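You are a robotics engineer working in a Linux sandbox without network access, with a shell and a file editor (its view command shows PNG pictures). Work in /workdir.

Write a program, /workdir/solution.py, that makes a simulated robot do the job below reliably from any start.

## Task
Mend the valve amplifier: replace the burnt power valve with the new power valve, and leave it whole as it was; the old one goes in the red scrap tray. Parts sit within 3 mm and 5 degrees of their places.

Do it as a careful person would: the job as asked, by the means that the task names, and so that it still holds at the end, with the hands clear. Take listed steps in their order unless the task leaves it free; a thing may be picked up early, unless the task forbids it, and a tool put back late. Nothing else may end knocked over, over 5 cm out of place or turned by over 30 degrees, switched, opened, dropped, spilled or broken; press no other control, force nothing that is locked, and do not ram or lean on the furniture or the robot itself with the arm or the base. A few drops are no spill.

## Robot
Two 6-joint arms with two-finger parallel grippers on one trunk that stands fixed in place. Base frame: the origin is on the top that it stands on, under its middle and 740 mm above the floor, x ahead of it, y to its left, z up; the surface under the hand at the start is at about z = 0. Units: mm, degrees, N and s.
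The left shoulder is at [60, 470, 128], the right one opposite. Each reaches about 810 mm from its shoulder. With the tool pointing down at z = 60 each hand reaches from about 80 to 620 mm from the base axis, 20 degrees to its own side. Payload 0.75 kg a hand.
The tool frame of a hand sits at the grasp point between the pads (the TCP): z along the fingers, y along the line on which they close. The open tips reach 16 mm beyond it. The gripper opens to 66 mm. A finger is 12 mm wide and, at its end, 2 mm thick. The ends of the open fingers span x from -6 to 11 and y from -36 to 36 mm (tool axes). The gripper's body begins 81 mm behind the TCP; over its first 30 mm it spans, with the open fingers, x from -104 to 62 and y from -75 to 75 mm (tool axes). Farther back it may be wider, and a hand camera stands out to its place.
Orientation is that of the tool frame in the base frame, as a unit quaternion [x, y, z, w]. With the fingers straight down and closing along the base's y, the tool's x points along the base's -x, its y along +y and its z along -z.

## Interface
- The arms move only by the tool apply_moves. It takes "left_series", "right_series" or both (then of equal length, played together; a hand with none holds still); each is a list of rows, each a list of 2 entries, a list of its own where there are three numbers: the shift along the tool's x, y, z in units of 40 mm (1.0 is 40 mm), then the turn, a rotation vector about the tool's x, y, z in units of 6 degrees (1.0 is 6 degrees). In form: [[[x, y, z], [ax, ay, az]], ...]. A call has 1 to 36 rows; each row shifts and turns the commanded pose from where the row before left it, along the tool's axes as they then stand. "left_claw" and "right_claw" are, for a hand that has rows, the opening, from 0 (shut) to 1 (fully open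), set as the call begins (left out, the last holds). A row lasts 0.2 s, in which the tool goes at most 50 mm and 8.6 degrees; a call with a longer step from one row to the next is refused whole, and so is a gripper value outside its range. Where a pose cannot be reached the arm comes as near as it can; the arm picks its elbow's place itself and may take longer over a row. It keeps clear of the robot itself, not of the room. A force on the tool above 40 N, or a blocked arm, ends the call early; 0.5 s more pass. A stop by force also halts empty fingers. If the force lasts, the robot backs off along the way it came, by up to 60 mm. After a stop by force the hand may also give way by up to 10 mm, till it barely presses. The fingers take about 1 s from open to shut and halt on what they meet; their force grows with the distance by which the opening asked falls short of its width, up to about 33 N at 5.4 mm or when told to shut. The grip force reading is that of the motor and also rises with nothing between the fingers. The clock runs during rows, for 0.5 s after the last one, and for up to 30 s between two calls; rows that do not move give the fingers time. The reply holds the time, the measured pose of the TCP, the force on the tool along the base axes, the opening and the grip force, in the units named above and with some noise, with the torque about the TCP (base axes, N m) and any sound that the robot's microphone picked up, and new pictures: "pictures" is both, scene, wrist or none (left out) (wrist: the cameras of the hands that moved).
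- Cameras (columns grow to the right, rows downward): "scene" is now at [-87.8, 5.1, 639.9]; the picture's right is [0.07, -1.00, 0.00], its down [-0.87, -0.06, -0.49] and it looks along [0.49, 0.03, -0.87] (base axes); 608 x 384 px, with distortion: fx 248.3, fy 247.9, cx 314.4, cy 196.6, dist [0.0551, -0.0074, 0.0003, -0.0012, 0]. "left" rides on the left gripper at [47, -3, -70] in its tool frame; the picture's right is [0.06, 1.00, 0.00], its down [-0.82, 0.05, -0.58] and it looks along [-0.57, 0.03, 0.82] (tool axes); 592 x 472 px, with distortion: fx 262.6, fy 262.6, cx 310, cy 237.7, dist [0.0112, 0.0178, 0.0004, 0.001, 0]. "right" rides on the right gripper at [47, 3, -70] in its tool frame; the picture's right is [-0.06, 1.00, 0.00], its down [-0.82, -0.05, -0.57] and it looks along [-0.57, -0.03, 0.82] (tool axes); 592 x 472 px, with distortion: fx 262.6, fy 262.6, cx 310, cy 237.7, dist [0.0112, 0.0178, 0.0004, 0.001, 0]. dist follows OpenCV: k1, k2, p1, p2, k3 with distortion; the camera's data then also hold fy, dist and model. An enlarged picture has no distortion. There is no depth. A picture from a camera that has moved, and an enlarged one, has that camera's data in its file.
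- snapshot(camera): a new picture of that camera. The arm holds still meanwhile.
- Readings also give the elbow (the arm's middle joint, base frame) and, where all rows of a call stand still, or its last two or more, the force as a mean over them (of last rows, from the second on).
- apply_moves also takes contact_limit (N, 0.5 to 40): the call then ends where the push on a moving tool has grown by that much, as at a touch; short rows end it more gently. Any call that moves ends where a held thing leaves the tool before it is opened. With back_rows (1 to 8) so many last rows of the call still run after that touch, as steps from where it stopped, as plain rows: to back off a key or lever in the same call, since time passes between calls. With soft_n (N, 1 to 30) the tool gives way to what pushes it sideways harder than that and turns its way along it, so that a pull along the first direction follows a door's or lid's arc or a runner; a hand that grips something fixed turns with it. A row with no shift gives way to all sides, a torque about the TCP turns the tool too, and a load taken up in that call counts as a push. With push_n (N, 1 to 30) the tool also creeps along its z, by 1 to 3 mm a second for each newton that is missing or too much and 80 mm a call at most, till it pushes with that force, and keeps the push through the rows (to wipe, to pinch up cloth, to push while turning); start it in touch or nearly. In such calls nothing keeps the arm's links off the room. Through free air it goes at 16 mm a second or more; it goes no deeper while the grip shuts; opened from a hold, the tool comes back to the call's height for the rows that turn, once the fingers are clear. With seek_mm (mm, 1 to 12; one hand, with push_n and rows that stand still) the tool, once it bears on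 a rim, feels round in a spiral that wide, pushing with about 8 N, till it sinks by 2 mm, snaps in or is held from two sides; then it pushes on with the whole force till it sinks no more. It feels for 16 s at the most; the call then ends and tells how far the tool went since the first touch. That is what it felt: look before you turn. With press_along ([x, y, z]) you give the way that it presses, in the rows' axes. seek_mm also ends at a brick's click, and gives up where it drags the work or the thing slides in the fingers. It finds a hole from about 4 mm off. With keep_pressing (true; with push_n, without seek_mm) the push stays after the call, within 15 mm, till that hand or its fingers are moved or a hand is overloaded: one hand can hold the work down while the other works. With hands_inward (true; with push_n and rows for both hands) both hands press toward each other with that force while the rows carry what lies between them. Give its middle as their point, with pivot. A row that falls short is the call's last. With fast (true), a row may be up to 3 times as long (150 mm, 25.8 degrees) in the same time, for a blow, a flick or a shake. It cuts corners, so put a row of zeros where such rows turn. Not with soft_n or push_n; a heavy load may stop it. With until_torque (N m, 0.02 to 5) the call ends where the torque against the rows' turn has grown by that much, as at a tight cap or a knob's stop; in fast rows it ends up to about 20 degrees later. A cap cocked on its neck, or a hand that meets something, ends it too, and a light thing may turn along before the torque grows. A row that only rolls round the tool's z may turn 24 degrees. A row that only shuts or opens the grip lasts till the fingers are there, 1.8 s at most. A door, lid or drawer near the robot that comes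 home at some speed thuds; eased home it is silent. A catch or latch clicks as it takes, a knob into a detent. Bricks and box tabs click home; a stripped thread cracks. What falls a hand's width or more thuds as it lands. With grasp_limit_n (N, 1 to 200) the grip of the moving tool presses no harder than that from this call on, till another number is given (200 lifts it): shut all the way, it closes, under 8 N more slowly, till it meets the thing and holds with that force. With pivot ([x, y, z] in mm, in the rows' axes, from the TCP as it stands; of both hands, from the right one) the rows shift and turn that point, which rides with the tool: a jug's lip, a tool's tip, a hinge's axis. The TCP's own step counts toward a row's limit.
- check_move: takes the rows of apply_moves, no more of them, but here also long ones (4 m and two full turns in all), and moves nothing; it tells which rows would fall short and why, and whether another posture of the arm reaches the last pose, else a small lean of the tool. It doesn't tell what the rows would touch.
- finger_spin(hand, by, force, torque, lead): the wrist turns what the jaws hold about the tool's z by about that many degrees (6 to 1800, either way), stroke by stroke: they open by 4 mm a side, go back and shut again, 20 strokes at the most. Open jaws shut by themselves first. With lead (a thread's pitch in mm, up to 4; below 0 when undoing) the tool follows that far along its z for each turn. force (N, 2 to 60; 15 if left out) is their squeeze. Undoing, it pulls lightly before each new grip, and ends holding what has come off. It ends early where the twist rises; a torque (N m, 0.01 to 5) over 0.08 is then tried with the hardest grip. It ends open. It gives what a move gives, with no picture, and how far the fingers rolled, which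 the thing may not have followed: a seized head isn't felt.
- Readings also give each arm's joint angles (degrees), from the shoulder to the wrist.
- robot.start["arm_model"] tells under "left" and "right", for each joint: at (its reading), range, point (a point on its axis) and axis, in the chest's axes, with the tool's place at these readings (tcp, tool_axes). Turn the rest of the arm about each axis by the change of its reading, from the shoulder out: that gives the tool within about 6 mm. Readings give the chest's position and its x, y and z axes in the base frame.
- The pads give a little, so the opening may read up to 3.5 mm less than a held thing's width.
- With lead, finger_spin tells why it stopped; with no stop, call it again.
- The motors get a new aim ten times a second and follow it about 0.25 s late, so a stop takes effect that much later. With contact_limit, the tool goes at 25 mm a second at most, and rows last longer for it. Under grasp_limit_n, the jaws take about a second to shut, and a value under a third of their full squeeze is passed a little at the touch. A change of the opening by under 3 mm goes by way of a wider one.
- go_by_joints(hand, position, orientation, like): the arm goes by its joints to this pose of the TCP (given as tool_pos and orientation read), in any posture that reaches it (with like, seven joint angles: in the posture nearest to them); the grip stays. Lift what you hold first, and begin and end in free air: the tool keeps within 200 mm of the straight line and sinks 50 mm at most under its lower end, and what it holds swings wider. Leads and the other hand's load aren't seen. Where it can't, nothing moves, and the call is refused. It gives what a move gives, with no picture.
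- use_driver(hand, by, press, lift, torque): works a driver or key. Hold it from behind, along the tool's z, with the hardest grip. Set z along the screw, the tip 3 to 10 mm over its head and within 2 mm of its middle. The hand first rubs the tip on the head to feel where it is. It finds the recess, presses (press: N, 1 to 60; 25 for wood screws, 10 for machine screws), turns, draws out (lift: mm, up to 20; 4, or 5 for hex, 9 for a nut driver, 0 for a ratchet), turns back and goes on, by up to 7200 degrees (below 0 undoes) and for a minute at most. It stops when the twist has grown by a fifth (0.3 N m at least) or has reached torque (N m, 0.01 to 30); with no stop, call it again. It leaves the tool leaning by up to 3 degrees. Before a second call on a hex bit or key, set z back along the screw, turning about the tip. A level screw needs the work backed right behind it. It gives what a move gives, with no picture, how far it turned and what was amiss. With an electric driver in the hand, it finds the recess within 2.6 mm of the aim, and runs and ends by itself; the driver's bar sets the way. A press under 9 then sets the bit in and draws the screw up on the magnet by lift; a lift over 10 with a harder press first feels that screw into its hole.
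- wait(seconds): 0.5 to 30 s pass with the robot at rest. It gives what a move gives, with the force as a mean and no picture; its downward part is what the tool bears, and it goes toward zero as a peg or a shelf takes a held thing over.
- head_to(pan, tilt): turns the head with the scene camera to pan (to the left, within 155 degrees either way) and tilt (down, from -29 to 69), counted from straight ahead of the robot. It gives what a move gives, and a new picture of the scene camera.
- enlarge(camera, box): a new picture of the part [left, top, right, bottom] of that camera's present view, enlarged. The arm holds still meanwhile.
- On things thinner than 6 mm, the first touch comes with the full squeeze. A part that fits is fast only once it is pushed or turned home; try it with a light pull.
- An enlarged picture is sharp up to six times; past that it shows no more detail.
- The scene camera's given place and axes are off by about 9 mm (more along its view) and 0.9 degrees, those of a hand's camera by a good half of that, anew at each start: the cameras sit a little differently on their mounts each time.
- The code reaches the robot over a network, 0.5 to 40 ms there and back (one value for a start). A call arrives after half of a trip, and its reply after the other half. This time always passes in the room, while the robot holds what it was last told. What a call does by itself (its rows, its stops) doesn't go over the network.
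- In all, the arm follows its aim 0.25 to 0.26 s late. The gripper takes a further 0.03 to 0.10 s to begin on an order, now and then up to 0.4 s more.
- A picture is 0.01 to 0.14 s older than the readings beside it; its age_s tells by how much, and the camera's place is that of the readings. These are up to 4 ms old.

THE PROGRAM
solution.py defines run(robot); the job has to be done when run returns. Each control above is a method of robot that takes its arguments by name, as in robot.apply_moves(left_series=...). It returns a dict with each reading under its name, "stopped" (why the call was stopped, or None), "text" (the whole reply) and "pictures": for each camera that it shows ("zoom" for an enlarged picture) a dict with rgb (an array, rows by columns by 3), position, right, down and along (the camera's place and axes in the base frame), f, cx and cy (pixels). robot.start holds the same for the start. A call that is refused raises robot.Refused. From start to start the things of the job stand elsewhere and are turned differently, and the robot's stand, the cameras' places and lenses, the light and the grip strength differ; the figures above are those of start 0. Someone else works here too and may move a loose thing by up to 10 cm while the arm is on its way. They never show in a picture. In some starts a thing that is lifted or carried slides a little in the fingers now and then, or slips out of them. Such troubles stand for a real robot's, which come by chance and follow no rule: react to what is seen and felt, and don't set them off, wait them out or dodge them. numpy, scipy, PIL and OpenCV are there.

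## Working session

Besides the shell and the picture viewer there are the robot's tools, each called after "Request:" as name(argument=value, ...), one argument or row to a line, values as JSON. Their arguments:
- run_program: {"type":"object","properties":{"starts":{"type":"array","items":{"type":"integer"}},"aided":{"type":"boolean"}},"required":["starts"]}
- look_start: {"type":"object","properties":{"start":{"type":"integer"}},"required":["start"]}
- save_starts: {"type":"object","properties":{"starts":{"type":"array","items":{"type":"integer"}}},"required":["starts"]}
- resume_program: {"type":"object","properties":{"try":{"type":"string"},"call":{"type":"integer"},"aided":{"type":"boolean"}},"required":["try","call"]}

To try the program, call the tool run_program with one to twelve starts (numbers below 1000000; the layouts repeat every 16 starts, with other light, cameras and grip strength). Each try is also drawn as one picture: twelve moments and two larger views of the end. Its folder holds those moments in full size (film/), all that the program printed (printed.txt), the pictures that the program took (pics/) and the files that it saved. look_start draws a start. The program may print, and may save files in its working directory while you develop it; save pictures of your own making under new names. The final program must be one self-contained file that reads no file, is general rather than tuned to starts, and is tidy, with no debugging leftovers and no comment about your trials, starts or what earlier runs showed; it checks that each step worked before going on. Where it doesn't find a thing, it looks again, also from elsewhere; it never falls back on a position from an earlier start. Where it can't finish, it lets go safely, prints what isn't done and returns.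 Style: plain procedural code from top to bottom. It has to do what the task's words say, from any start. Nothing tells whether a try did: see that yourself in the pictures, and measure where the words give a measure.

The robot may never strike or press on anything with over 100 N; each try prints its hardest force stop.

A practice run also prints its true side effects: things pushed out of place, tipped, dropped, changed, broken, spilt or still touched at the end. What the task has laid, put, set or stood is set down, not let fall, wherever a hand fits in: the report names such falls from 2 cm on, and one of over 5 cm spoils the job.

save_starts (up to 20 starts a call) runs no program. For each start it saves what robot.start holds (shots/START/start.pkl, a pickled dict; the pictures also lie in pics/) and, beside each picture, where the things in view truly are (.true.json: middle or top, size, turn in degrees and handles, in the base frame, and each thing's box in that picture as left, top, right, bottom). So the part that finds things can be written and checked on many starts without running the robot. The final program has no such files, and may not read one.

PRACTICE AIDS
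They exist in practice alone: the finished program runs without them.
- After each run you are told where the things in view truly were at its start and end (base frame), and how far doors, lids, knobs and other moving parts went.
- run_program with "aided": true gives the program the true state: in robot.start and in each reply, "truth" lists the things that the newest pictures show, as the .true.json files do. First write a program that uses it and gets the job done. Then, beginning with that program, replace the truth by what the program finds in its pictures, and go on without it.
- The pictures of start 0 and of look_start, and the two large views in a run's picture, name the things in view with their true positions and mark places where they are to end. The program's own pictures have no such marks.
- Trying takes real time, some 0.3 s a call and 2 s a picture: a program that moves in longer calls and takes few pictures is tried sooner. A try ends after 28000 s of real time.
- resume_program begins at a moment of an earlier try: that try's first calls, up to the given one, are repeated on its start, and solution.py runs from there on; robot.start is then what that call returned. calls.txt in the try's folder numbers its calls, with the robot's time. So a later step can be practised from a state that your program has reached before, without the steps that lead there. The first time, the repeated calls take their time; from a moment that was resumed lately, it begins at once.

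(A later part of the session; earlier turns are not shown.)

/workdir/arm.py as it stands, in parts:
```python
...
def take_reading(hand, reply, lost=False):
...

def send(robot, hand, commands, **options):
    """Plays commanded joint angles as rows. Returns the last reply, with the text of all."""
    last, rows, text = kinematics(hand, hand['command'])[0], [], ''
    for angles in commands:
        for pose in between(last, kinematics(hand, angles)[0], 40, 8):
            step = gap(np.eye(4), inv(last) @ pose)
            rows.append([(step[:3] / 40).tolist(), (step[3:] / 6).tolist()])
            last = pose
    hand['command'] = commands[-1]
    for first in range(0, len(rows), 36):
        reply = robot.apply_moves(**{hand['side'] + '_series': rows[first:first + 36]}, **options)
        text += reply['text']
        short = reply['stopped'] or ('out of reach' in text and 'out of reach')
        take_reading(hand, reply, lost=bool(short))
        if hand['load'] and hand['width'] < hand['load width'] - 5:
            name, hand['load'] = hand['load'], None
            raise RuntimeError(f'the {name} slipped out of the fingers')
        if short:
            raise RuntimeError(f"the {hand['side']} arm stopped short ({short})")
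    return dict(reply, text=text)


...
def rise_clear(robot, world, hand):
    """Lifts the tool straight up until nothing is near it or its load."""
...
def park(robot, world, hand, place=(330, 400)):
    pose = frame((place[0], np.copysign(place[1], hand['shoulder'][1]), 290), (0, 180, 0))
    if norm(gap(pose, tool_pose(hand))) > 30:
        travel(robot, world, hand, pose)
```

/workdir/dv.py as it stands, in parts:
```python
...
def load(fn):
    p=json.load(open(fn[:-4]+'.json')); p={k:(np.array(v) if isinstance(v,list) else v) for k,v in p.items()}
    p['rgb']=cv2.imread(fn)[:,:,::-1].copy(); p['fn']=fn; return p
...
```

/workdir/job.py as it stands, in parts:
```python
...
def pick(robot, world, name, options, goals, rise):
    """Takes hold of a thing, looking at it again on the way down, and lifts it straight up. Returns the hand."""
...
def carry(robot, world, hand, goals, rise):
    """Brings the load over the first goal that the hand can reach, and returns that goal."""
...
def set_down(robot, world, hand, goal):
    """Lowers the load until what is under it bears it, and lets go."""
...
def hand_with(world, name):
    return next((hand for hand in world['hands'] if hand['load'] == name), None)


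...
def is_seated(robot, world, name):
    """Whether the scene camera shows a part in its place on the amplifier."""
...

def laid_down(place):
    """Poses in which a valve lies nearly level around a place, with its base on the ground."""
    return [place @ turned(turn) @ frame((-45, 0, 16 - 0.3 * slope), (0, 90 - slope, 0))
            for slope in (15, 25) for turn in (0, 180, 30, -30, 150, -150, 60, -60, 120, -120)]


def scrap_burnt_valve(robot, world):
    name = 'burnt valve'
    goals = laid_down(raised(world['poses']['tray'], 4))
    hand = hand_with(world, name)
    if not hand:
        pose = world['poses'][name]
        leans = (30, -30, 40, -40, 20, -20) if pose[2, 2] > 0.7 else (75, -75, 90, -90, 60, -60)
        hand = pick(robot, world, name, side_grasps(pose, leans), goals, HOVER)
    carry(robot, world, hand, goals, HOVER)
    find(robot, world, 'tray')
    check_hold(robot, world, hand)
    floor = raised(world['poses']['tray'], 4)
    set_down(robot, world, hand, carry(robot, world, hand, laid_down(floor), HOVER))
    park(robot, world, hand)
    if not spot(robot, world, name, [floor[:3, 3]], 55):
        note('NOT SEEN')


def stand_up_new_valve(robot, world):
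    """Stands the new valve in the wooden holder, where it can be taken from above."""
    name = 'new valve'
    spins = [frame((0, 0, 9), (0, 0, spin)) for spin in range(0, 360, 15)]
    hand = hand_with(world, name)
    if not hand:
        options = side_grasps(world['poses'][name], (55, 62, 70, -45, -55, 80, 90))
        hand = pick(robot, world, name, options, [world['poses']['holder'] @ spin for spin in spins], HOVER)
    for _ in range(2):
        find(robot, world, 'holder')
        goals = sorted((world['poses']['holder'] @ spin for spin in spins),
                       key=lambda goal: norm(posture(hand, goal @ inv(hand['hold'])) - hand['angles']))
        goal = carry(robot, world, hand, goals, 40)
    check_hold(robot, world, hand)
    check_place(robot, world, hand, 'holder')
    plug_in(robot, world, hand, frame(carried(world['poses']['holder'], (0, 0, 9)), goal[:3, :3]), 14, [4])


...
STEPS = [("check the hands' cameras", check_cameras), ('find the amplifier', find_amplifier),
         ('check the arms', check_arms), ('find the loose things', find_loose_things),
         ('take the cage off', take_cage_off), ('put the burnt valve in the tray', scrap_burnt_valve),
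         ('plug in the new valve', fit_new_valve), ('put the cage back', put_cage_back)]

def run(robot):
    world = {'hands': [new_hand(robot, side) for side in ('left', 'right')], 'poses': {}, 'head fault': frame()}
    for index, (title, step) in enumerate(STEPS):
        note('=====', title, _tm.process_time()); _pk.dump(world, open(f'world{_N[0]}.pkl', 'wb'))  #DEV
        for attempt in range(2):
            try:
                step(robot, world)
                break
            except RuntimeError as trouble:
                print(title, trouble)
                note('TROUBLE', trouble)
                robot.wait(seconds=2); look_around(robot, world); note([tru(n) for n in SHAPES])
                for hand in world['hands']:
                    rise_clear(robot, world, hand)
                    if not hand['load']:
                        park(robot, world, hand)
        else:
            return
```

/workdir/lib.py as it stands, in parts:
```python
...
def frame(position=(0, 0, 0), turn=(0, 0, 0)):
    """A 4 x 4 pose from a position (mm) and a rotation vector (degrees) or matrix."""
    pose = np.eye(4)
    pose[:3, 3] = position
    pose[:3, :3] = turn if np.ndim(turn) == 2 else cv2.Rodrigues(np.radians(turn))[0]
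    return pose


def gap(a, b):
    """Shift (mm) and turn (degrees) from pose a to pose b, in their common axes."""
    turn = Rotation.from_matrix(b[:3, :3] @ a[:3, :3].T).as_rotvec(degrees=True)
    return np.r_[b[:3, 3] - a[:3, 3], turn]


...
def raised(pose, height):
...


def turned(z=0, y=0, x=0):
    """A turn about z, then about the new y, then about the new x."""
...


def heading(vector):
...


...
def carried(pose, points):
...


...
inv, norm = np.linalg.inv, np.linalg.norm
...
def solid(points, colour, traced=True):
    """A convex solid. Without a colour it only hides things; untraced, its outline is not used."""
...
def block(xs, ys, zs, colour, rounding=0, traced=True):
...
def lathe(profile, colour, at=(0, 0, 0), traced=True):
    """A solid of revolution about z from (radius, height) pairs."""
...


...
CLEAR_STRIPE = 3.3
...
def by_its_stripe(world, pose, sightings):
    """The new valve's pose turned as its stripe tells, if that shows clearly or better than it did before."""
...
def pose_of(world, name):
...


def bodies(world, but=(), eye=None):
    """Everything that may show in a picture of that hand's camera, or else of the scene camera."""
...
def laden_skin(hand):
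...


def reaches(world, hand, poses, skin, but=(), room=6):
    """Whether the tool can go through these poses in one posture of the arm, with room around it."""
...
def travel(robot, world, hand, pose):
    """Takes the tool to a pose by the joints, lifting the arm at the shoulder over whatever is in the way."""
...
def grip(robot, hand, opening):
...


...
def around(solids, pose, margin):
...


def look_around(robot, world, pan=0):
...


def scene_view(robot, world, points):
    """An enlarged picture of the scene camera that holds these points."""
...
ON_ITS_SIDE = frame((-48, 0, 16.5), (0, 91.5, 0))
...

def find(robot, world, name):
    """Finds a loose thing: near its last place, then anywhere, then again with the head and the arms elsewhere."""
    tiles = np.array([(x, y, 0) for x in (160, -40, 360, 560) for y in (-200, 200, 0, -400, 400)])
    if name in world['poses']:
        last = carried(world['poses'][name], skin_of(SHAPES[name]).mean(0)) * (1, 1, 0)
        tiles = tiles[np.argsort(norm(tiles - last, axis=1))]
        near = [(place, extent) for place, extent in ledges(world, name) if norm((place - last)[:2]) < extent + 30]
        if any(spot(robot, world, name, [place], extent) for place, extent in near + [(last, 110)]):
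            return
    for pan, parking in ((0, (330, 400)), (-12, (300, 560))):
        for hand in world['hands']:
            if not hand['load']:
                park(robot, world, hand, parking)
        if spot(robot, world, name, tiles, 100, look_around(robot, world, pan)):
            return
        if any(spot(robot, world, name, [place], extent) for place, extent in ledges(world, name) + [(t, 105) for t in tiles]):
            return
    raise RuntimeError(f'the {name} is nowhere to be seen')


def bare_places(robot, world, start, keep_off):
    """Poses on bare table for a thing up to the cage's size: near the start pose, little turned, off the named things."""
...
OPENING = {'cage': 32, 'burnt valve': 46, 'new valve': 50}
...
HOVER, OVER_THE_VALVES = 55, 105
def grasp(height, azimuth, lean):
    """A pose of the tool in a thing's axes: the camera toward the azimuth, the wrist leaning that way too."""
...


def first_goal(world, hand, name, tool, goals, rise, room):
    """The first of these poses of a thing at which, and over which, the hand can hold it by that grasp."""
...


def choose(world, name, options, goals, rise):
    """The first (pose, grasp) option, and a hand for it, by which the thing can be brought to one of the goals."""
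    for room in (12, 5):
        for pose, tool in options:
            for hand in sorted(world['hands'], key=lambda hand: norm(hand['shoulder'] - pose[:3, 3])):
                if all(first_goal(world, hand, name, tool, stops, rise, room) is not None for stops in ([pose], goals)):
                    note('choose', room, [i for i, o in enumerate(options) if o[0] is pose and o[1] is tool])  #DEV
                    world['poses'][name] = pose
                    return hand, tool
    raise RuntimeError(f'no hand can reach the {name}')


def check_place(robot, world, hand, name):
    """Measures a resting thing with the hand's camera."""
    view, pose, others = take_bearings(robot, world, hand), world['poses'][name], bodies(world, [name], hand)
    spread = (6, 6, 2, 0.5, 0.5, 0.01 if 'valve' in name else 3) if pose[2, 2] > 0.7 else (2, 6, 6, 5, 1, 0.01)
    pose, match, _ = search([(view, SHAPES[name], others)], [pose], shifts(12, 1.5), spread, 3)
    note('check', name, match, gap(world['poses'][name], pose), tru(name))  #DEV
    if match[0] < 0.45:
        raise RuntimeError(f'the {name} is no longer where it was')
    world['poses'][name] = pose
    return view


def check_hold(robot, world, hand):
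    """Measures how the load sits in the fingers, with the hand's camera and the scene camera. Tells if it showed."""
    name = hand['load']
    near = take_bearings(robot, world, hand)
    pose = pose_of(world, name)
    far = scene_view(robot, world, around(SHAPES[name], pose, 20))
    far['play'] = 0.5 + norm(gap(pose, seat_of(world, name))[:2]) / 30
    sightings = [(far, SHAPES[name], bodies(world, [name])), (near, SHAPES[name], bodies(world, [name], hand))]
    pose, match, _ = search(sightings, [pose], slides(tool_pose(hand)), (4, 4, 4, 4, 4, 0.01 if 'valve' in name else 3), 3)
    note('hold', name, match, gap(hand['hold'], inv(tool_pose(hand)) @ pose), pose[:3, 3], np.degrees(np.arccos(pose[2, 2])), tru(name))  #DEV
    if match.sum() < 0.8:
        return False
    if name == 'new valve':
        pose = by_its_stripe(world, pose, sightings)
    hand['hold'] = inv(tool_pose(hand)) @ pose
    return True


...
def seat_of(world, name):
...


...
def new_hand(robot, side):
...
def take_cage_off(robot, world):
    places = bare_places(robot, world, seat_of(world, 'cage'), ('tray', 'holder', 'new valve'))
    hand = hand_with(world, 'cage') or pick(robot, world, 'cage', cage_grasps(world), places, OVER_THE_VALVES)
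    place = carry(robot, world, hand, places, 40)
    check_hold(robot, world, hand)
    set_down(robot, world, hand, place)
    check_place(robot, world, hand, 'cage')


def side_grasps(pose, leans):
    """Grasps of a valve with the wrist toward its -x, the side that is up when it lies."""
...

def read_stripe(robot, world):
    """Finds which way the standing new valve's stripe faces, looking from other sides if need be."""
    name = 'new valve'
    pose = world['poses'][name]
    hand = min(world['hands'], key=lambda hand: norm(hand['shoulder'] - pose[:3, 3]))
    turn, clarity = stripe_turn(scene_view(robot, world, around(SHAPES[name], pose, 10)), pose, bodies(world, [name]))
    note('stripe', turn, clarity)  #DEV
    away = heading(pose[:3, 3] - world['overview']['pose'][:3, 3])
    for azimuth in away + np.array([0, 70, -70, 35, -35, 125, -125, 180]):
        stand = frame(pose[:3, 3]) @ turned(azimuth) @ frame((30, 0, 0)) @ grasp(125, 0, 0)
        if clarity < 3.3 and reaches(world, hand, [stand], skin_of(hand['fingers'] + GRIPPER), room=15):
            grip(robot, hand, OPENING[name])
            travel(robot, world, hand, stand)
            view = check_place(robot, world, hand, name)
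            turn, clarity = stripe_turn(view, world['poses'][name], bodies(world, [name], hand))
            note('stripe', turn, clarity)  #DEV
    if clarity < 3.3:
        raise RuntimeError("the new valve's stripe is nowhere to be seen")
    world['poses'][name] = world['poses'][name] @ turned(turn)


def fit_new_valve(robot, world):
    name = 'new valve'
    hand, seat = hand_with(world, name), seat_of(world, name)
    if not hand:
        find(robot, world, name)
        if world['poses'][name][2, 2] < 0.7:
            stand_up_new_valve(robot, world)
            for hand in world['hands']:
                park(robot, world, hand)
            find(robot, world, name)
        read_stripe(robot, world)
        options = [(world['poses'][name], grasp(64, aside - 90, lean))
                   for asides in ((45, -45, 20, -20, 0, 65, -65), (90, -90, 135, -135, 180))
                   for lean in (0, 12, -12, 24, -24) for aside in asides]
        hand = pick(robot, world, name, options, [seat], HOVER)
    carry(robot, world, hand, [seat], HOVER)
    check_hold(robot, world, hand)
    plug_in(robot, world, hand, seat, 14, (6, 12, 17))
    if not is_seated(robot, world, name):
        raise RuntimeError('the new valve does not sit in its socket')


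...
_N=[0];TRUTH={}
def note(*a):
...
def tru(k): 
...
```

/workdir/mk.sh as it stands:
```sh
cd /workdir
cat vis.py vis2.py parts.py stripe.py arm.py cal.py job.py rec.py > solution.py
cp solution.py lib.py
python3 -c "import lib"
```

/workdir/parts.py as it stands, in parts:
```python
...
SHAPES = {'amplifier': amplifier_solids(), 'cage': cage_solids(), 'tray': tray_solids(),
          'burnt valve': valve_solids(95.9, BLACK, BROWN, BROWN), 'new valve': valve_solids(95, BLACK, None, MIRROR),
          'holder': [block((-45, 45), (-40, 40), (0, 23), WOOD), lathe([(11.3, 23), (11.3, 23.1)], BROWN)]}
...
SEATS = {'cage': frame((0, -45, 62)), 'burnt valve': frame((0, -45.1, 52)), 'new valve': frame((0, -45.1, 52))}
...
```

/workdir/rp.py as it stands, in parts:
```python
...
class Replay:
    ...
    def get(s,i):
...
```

View /workdir/v/m.png

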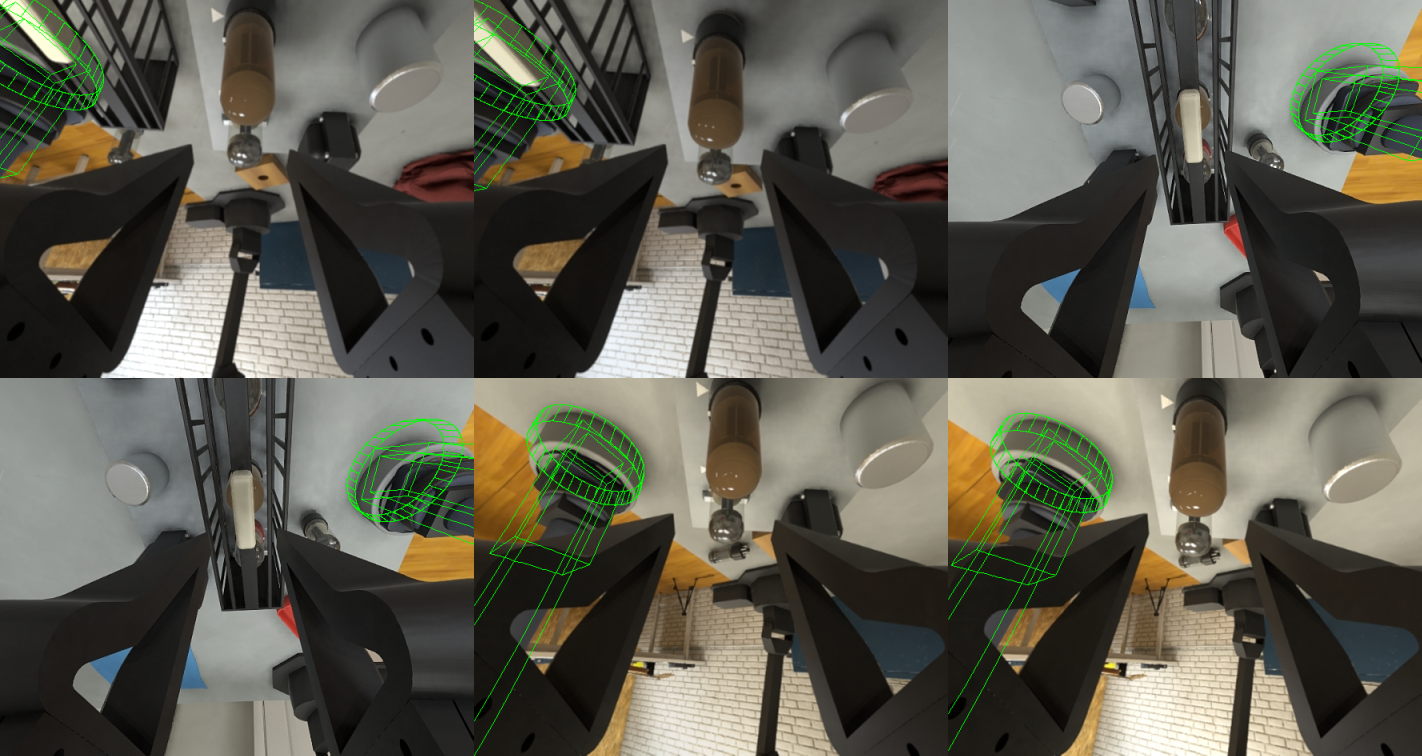

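```bash
cd /workdir && python3 - <<'E'
s=open('parts.py').read()
a=s.index('TRUNK = '); b=s.index('SEATS = ')
s=s[:a]+'''TRUNK = [lathe([(54, 0), (54, 27)], None), block((-33, 33), (-33, 33), (0, 90), None, 8),
         solid([(x - 0.25 * z, y, z) for x in (-18, 30) for y in (-22, 22) for z in (0, 480)], None),
         *[lathe([(110, 0), (110, 40), (65, 130), (50, 170)], None, (60, y, 0)) for y in (-470, 470)]]
'''+s[b:]
open('parts.py','w').write(s)

s=open('job.py').read()
a=s.index('def choose('); b=s.index('def check_place(')
s=s[:a]+'''def nearest_hands(world, *poses):
    return sorted(world['hands'], key=lambda hand: sum(norm(hand['shoulder'] - pose[:3, 3]) for pose in poses))


def choose(world, name, options, goals, rise):
    """A hand, and the first (pose, grasp) option by which it can bring the thing to one of the goals."""
    for hand, room, (pose, tool) in itertools.product(nearest_hands(world, options[0][0], goals[0]), (12, 5), options):
        if all(first_goal(world, hand, name, tool, stops, rise, room) is not None for stops in ([pose], goals)):
            note('choose', hand['side'], room, [i for i, o in enumerate(options) if o[0] is pose and o[1] is tool])  #DEV
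            world['poses'][name] = pose
            return hand, tool
    raise RuntimeError(f'no hand can reach the {name}')


'''+s[b:]
s=s.replace('''            check_hold(robot, world, hand)
            miss = gap(goal, pose_of(world, hand['load']))''','''            if not check_hold(robot, world, hand):
                raise RuntimeError(f"the {hand['load']} cannot be made out in the fingers")
            miss = gap(goal, pose_of(world, hand['load']))''')
s=s.replace('''        find(robot, world, name)


def cage_grasps''','''        find(robot, world, name)
    world['bare places'] = bare_places(robot, world, seat_of(world, 'cage'), ('tray', 'holder', 'new valve'))


def cage_grasps''')
s=s.replace('''    places = bare_places(robot, world, seat_of(world, 'cage'), ('tray', 'holder', 'new valve'))
    hand = hand_with''','''    places = world['bare places']
    hand = hand_with''')
a=s.index('def read_stripe('); b=s.index('def fit_new_valve(')
s=s[:a]+'''def read_stripe(robot, world):
    """Finds which way the standing new valve's stripe faces, looking from other sides if need be."""
    name, poses = 'new valve', world['poses']
    view, world['stripe'] = scene_view(robot, world, around(SHAPES[name], poses[name], 10)), 0
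    poses[name] = by_its_stripe(world, poses[name], [(view, None, bodies(world, [name]))])
    hand = nearest_hands(world, poses[name])[0]
    away = heading(poses[name][:3, 3] - view['pose'][:3, 3])
    for azimuth in away + np.array([0, 70, -70, 35, -35, 110, -110, 145, -145, 180]):
        stands = [frame(poses[name][:3, 3]) @ turned(azimuth) @ frame((out, 0, 0)) @ grasp(125, 0, lean)
                  for out in (30, 60) for lean in (0, 15, -15, 30)]
        stand = next((stand for stand in stands if reaches(world, hand, [stand], laden_skin(hand), room=15)), None)
        if world['stripe'] < CLEAR_STRIPE and stand is not None:
            grip(robot, hand, OPENING[name])
            travel(robot, world, hand, stand)
            view = check_place(robot, world, hand, name)
            poses[name] = by_its_stripe(world, poses[name], [(view, None, bodies(world, [name], hand))])


'''+s[b:]
open('job.py','w').write(s)
E
sh mk.sh
cat > t9.py <<'E'
"""offline planner check on the 16 layouts"""
from rp import *
import lib,time; from lib import *
class R: pass
def world_of(s):
    r=R(); r.start=pickle.load(open(f'shots/{s}/start.pkl','rb'))
    T={}
    for f in glob.glob(f'shots/{s}/pics/*.true.json'):
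        J=json.load(open(f)); J=J if isinstance(J,list) else J.get('things',J)
        T.update({t['name']:t for t in J if 'size' in t and 'centre' in t})
    g=lambda k: next((t for n,t in T.items() if n.startswith(k)),None)
    P=lambda t: frame((*t['centre'][:2],0),(0,0,t['yaw']))
    amp=P(g('grey valve amp'))
    w={'hands':[new_hand(r,x) for x in('left','right')],'poses':{'amplifier':amp,'burnt valve':amp@SEATS['burnt valve']}}
    w['poses']['tray']=P(g('red scrap')) if g('red scrap') else frame((115,155,0),(0,0,-80))
    w['poses']['holder']=P(g('wooden')) if g('wooden') else frame((130,-280,0))
    n=g('new'); w['poses']['new valve']=P(n) if n['tilt']<45 else frame((*n['centre'][:2],0),(0,0,175))@ON_ITS_SIDE
    return w
if __name__=='__main__':
  for s in range(16):
    w=world_of(s); name='burnt valve'; out=[]
    lib.note=lambda *a: out.append(a[1:])
    for slope in (8,14,20):
      for lean in (30,-30,40,-40):
        goals=[raised(w['poses']['tray'],4) @ turned(turn) @ frame((-45, 0, 16 - 0.3 * slope), (0, 90 - slope, 0)) for turn in (0, 180, 30, -30, 150, -150, 60, -60, 120, -120)]
        w1=dict(w,hands=w['hands'][:1],poses=dict(w['poses']))
        try: choose(w1,name,side_grasps(w['poses'][name],(lean,)),goals,HOVER); out[-1]=out[-1][1]
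        except RuntimeError: out.append('--')
      out.append('|')
    print(s,*out)
E
time python3 t9.py
```

```text
0 -- -- -- 5 | 5 5 12 12 | 12 12 12 12 |
1 -- -- -- 5 | 5 5 5 12 | 12 12 12 12 |
2 -- -- -- 5 | 5 5 5 12 | 12 12 12 12 |
3 -- 5 5 5 | 12 12 12 5 | 12 12 12 5 |
4 -- -- -- 5 | 5 5 5 12 | 12 12 12 12 |
5 -- -- -- 5 | 5 5 5 12 | 12 12 12 12 |
6 -- -- -- 5 | 5 5 5 12 | 12 12 12 12 |
7 -- -- -- 5 | 5 5 5 12 | 12 12 12 12 |
8 -- -- 5 5 | 5 5 5 12 | 12 12 12 12 |
9 -- -- 5 5 | 12 5 12 12 | 12 12 12 12 |
10 -- -- 5 5 | 12 5 12 12 | 12 12 12 12 |
11 -- -- 5 5 | 12 5 12 12 | 12 12 12 12 |
12 -- -- 5 5 | 5 5 12 12 | 12 12 12 12 |
13 -- -- 5 5 | 5 5 12 12 | 12 12 12 12 |
14 -- -- -- 5 | 5 5 5 12 | 12 12 12 12 |
15 -- -- 5 5 | 12 5 12 12 | 12 12 12 12 |
real	0m55.709s
user	0m55.185s
sys	0m0.135s
```

```bash
cd /workdir && python3 - <<'E'
s=open('job.py').read()
s=s.replace('''def laid_down(place):''','''def laid_down(place, slopes=(14, 22, 30)):''').replace("for slope in (15, 25) for turn","for slope in slopes for turn")
a=s.index('def scrap_burnt_valve('); b=s.index('def stand_up_new_valve(')
s=s[:a]+'''def is_scrapped(robot, world):
    for hand in world['hands']:
        park(robot, world, hand)
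    find(robot, world, 'tray')
    find(robot, world, 'burnt valve')
    middle = carried(inv(world['poses']['tray']) @ world['poses']['burnt valve'], (0, 0, 48))
    return np.all(abs(middle) < (66, 51, 30))


def scrap_burnt_valve(robot, world):
    name = 'burnt valve'
    hand = hand_with(world, name)
    if not hand:
        if not is_seated(robot, world, name) and is_scrapped(robot, world):
            return
        pose = world['poses'][name]
        leans = (-40, 40, -30, 30) if pose[2, 2] > 0.7 else (-75, 75, -90, 90, -60, 60)
        hand = pick(robot, world, name, side_grasps(pose, leans), laid_down(raised(world['poses']['tray'], 4), [14]), HOVER)
    carry(robot, world, hand, laid_down(raised(world['poses']['tray'], 4)), HOVER)
    find(robot, world, 'tray')
    check_hold(robot, world, hand)
    set_down(robot, world, hand, carry(robot, world, hand, laid_down(raised(world['poses']['tray'], 4)), HOVER))
    if not is_scrapped(robot, world):
        raise RuntimeError('the burnt valve does not lie in the tray')


'''+s[b:]
a=s.index('def run(')
s=s[:a]+'''def recover(robot, world):
    """Lets things come to rest, lifts the hands clear and parks the empty ones."""
    reply = robot.wait(seconds=3)
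    for hand in world['hands']:
        take_reading(hand, reply, lost=True)
        rise_clear(robot, world, hand)
        if not hand['load']:
            park(robot, world, hand)
    look_around(robot, world)
    note([tru(n) for n in SHAPES])  #DEV


def run(robot):
    world = {'hands': [new_hand(robot, side) for side in ('left', 'right')], 'poses': {}, 'head fault': frame(), 'stripe': 0}
    for index, (title, step) in enumerate(STEPS):
        note('=====', title, _tm.process_time()); _pk.dump(world, open(f'world{_N[0]}.pkl', 'wb'))  #DEV
        for attempt in range(3):
            try:
                if attempt:
                    recover(robot, world)
                step(robot, world)
                break
            except (RuntimeError, robot.Refused) as trouble:
                print(f'Trouble while trying to {title}: {trouble}')
                note('TROUBLE', trouble)  #DEV
        else:
            print('Not done:', ', '.join(title for title, _ in STEPS[index:]))
            return
'''
open('job.py','w').write(s)
s=open('arm.py').read()
s=s.replace('''def send(robot, hand, commands, **options):''','''def send(robot, hand, commands, **options):''')
open('arm.py','w').write(s)
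E
sh mk.sh; grep -n "load'\]" arm.py | head -20
```

```text
65:        if hand['load'] == name:
102:    load = [carried(hand['hold'], skin_of(SHAPES[hand['load']]))] if hand['load'] else []
157:        if hand['load'] and hand['width'] < hand['load width'] - 5:
158:            name, hand['load'] = hand['load'], None
203:                   if clearance(world, hand, angles - lift * shoulder, skin, [hand['load']]) > 20), None)
218:        if pose is poses[-1] or clearance(world, hand, posture(hand, pose), laden_skin(hand), [hand['load']]) > 15:
```

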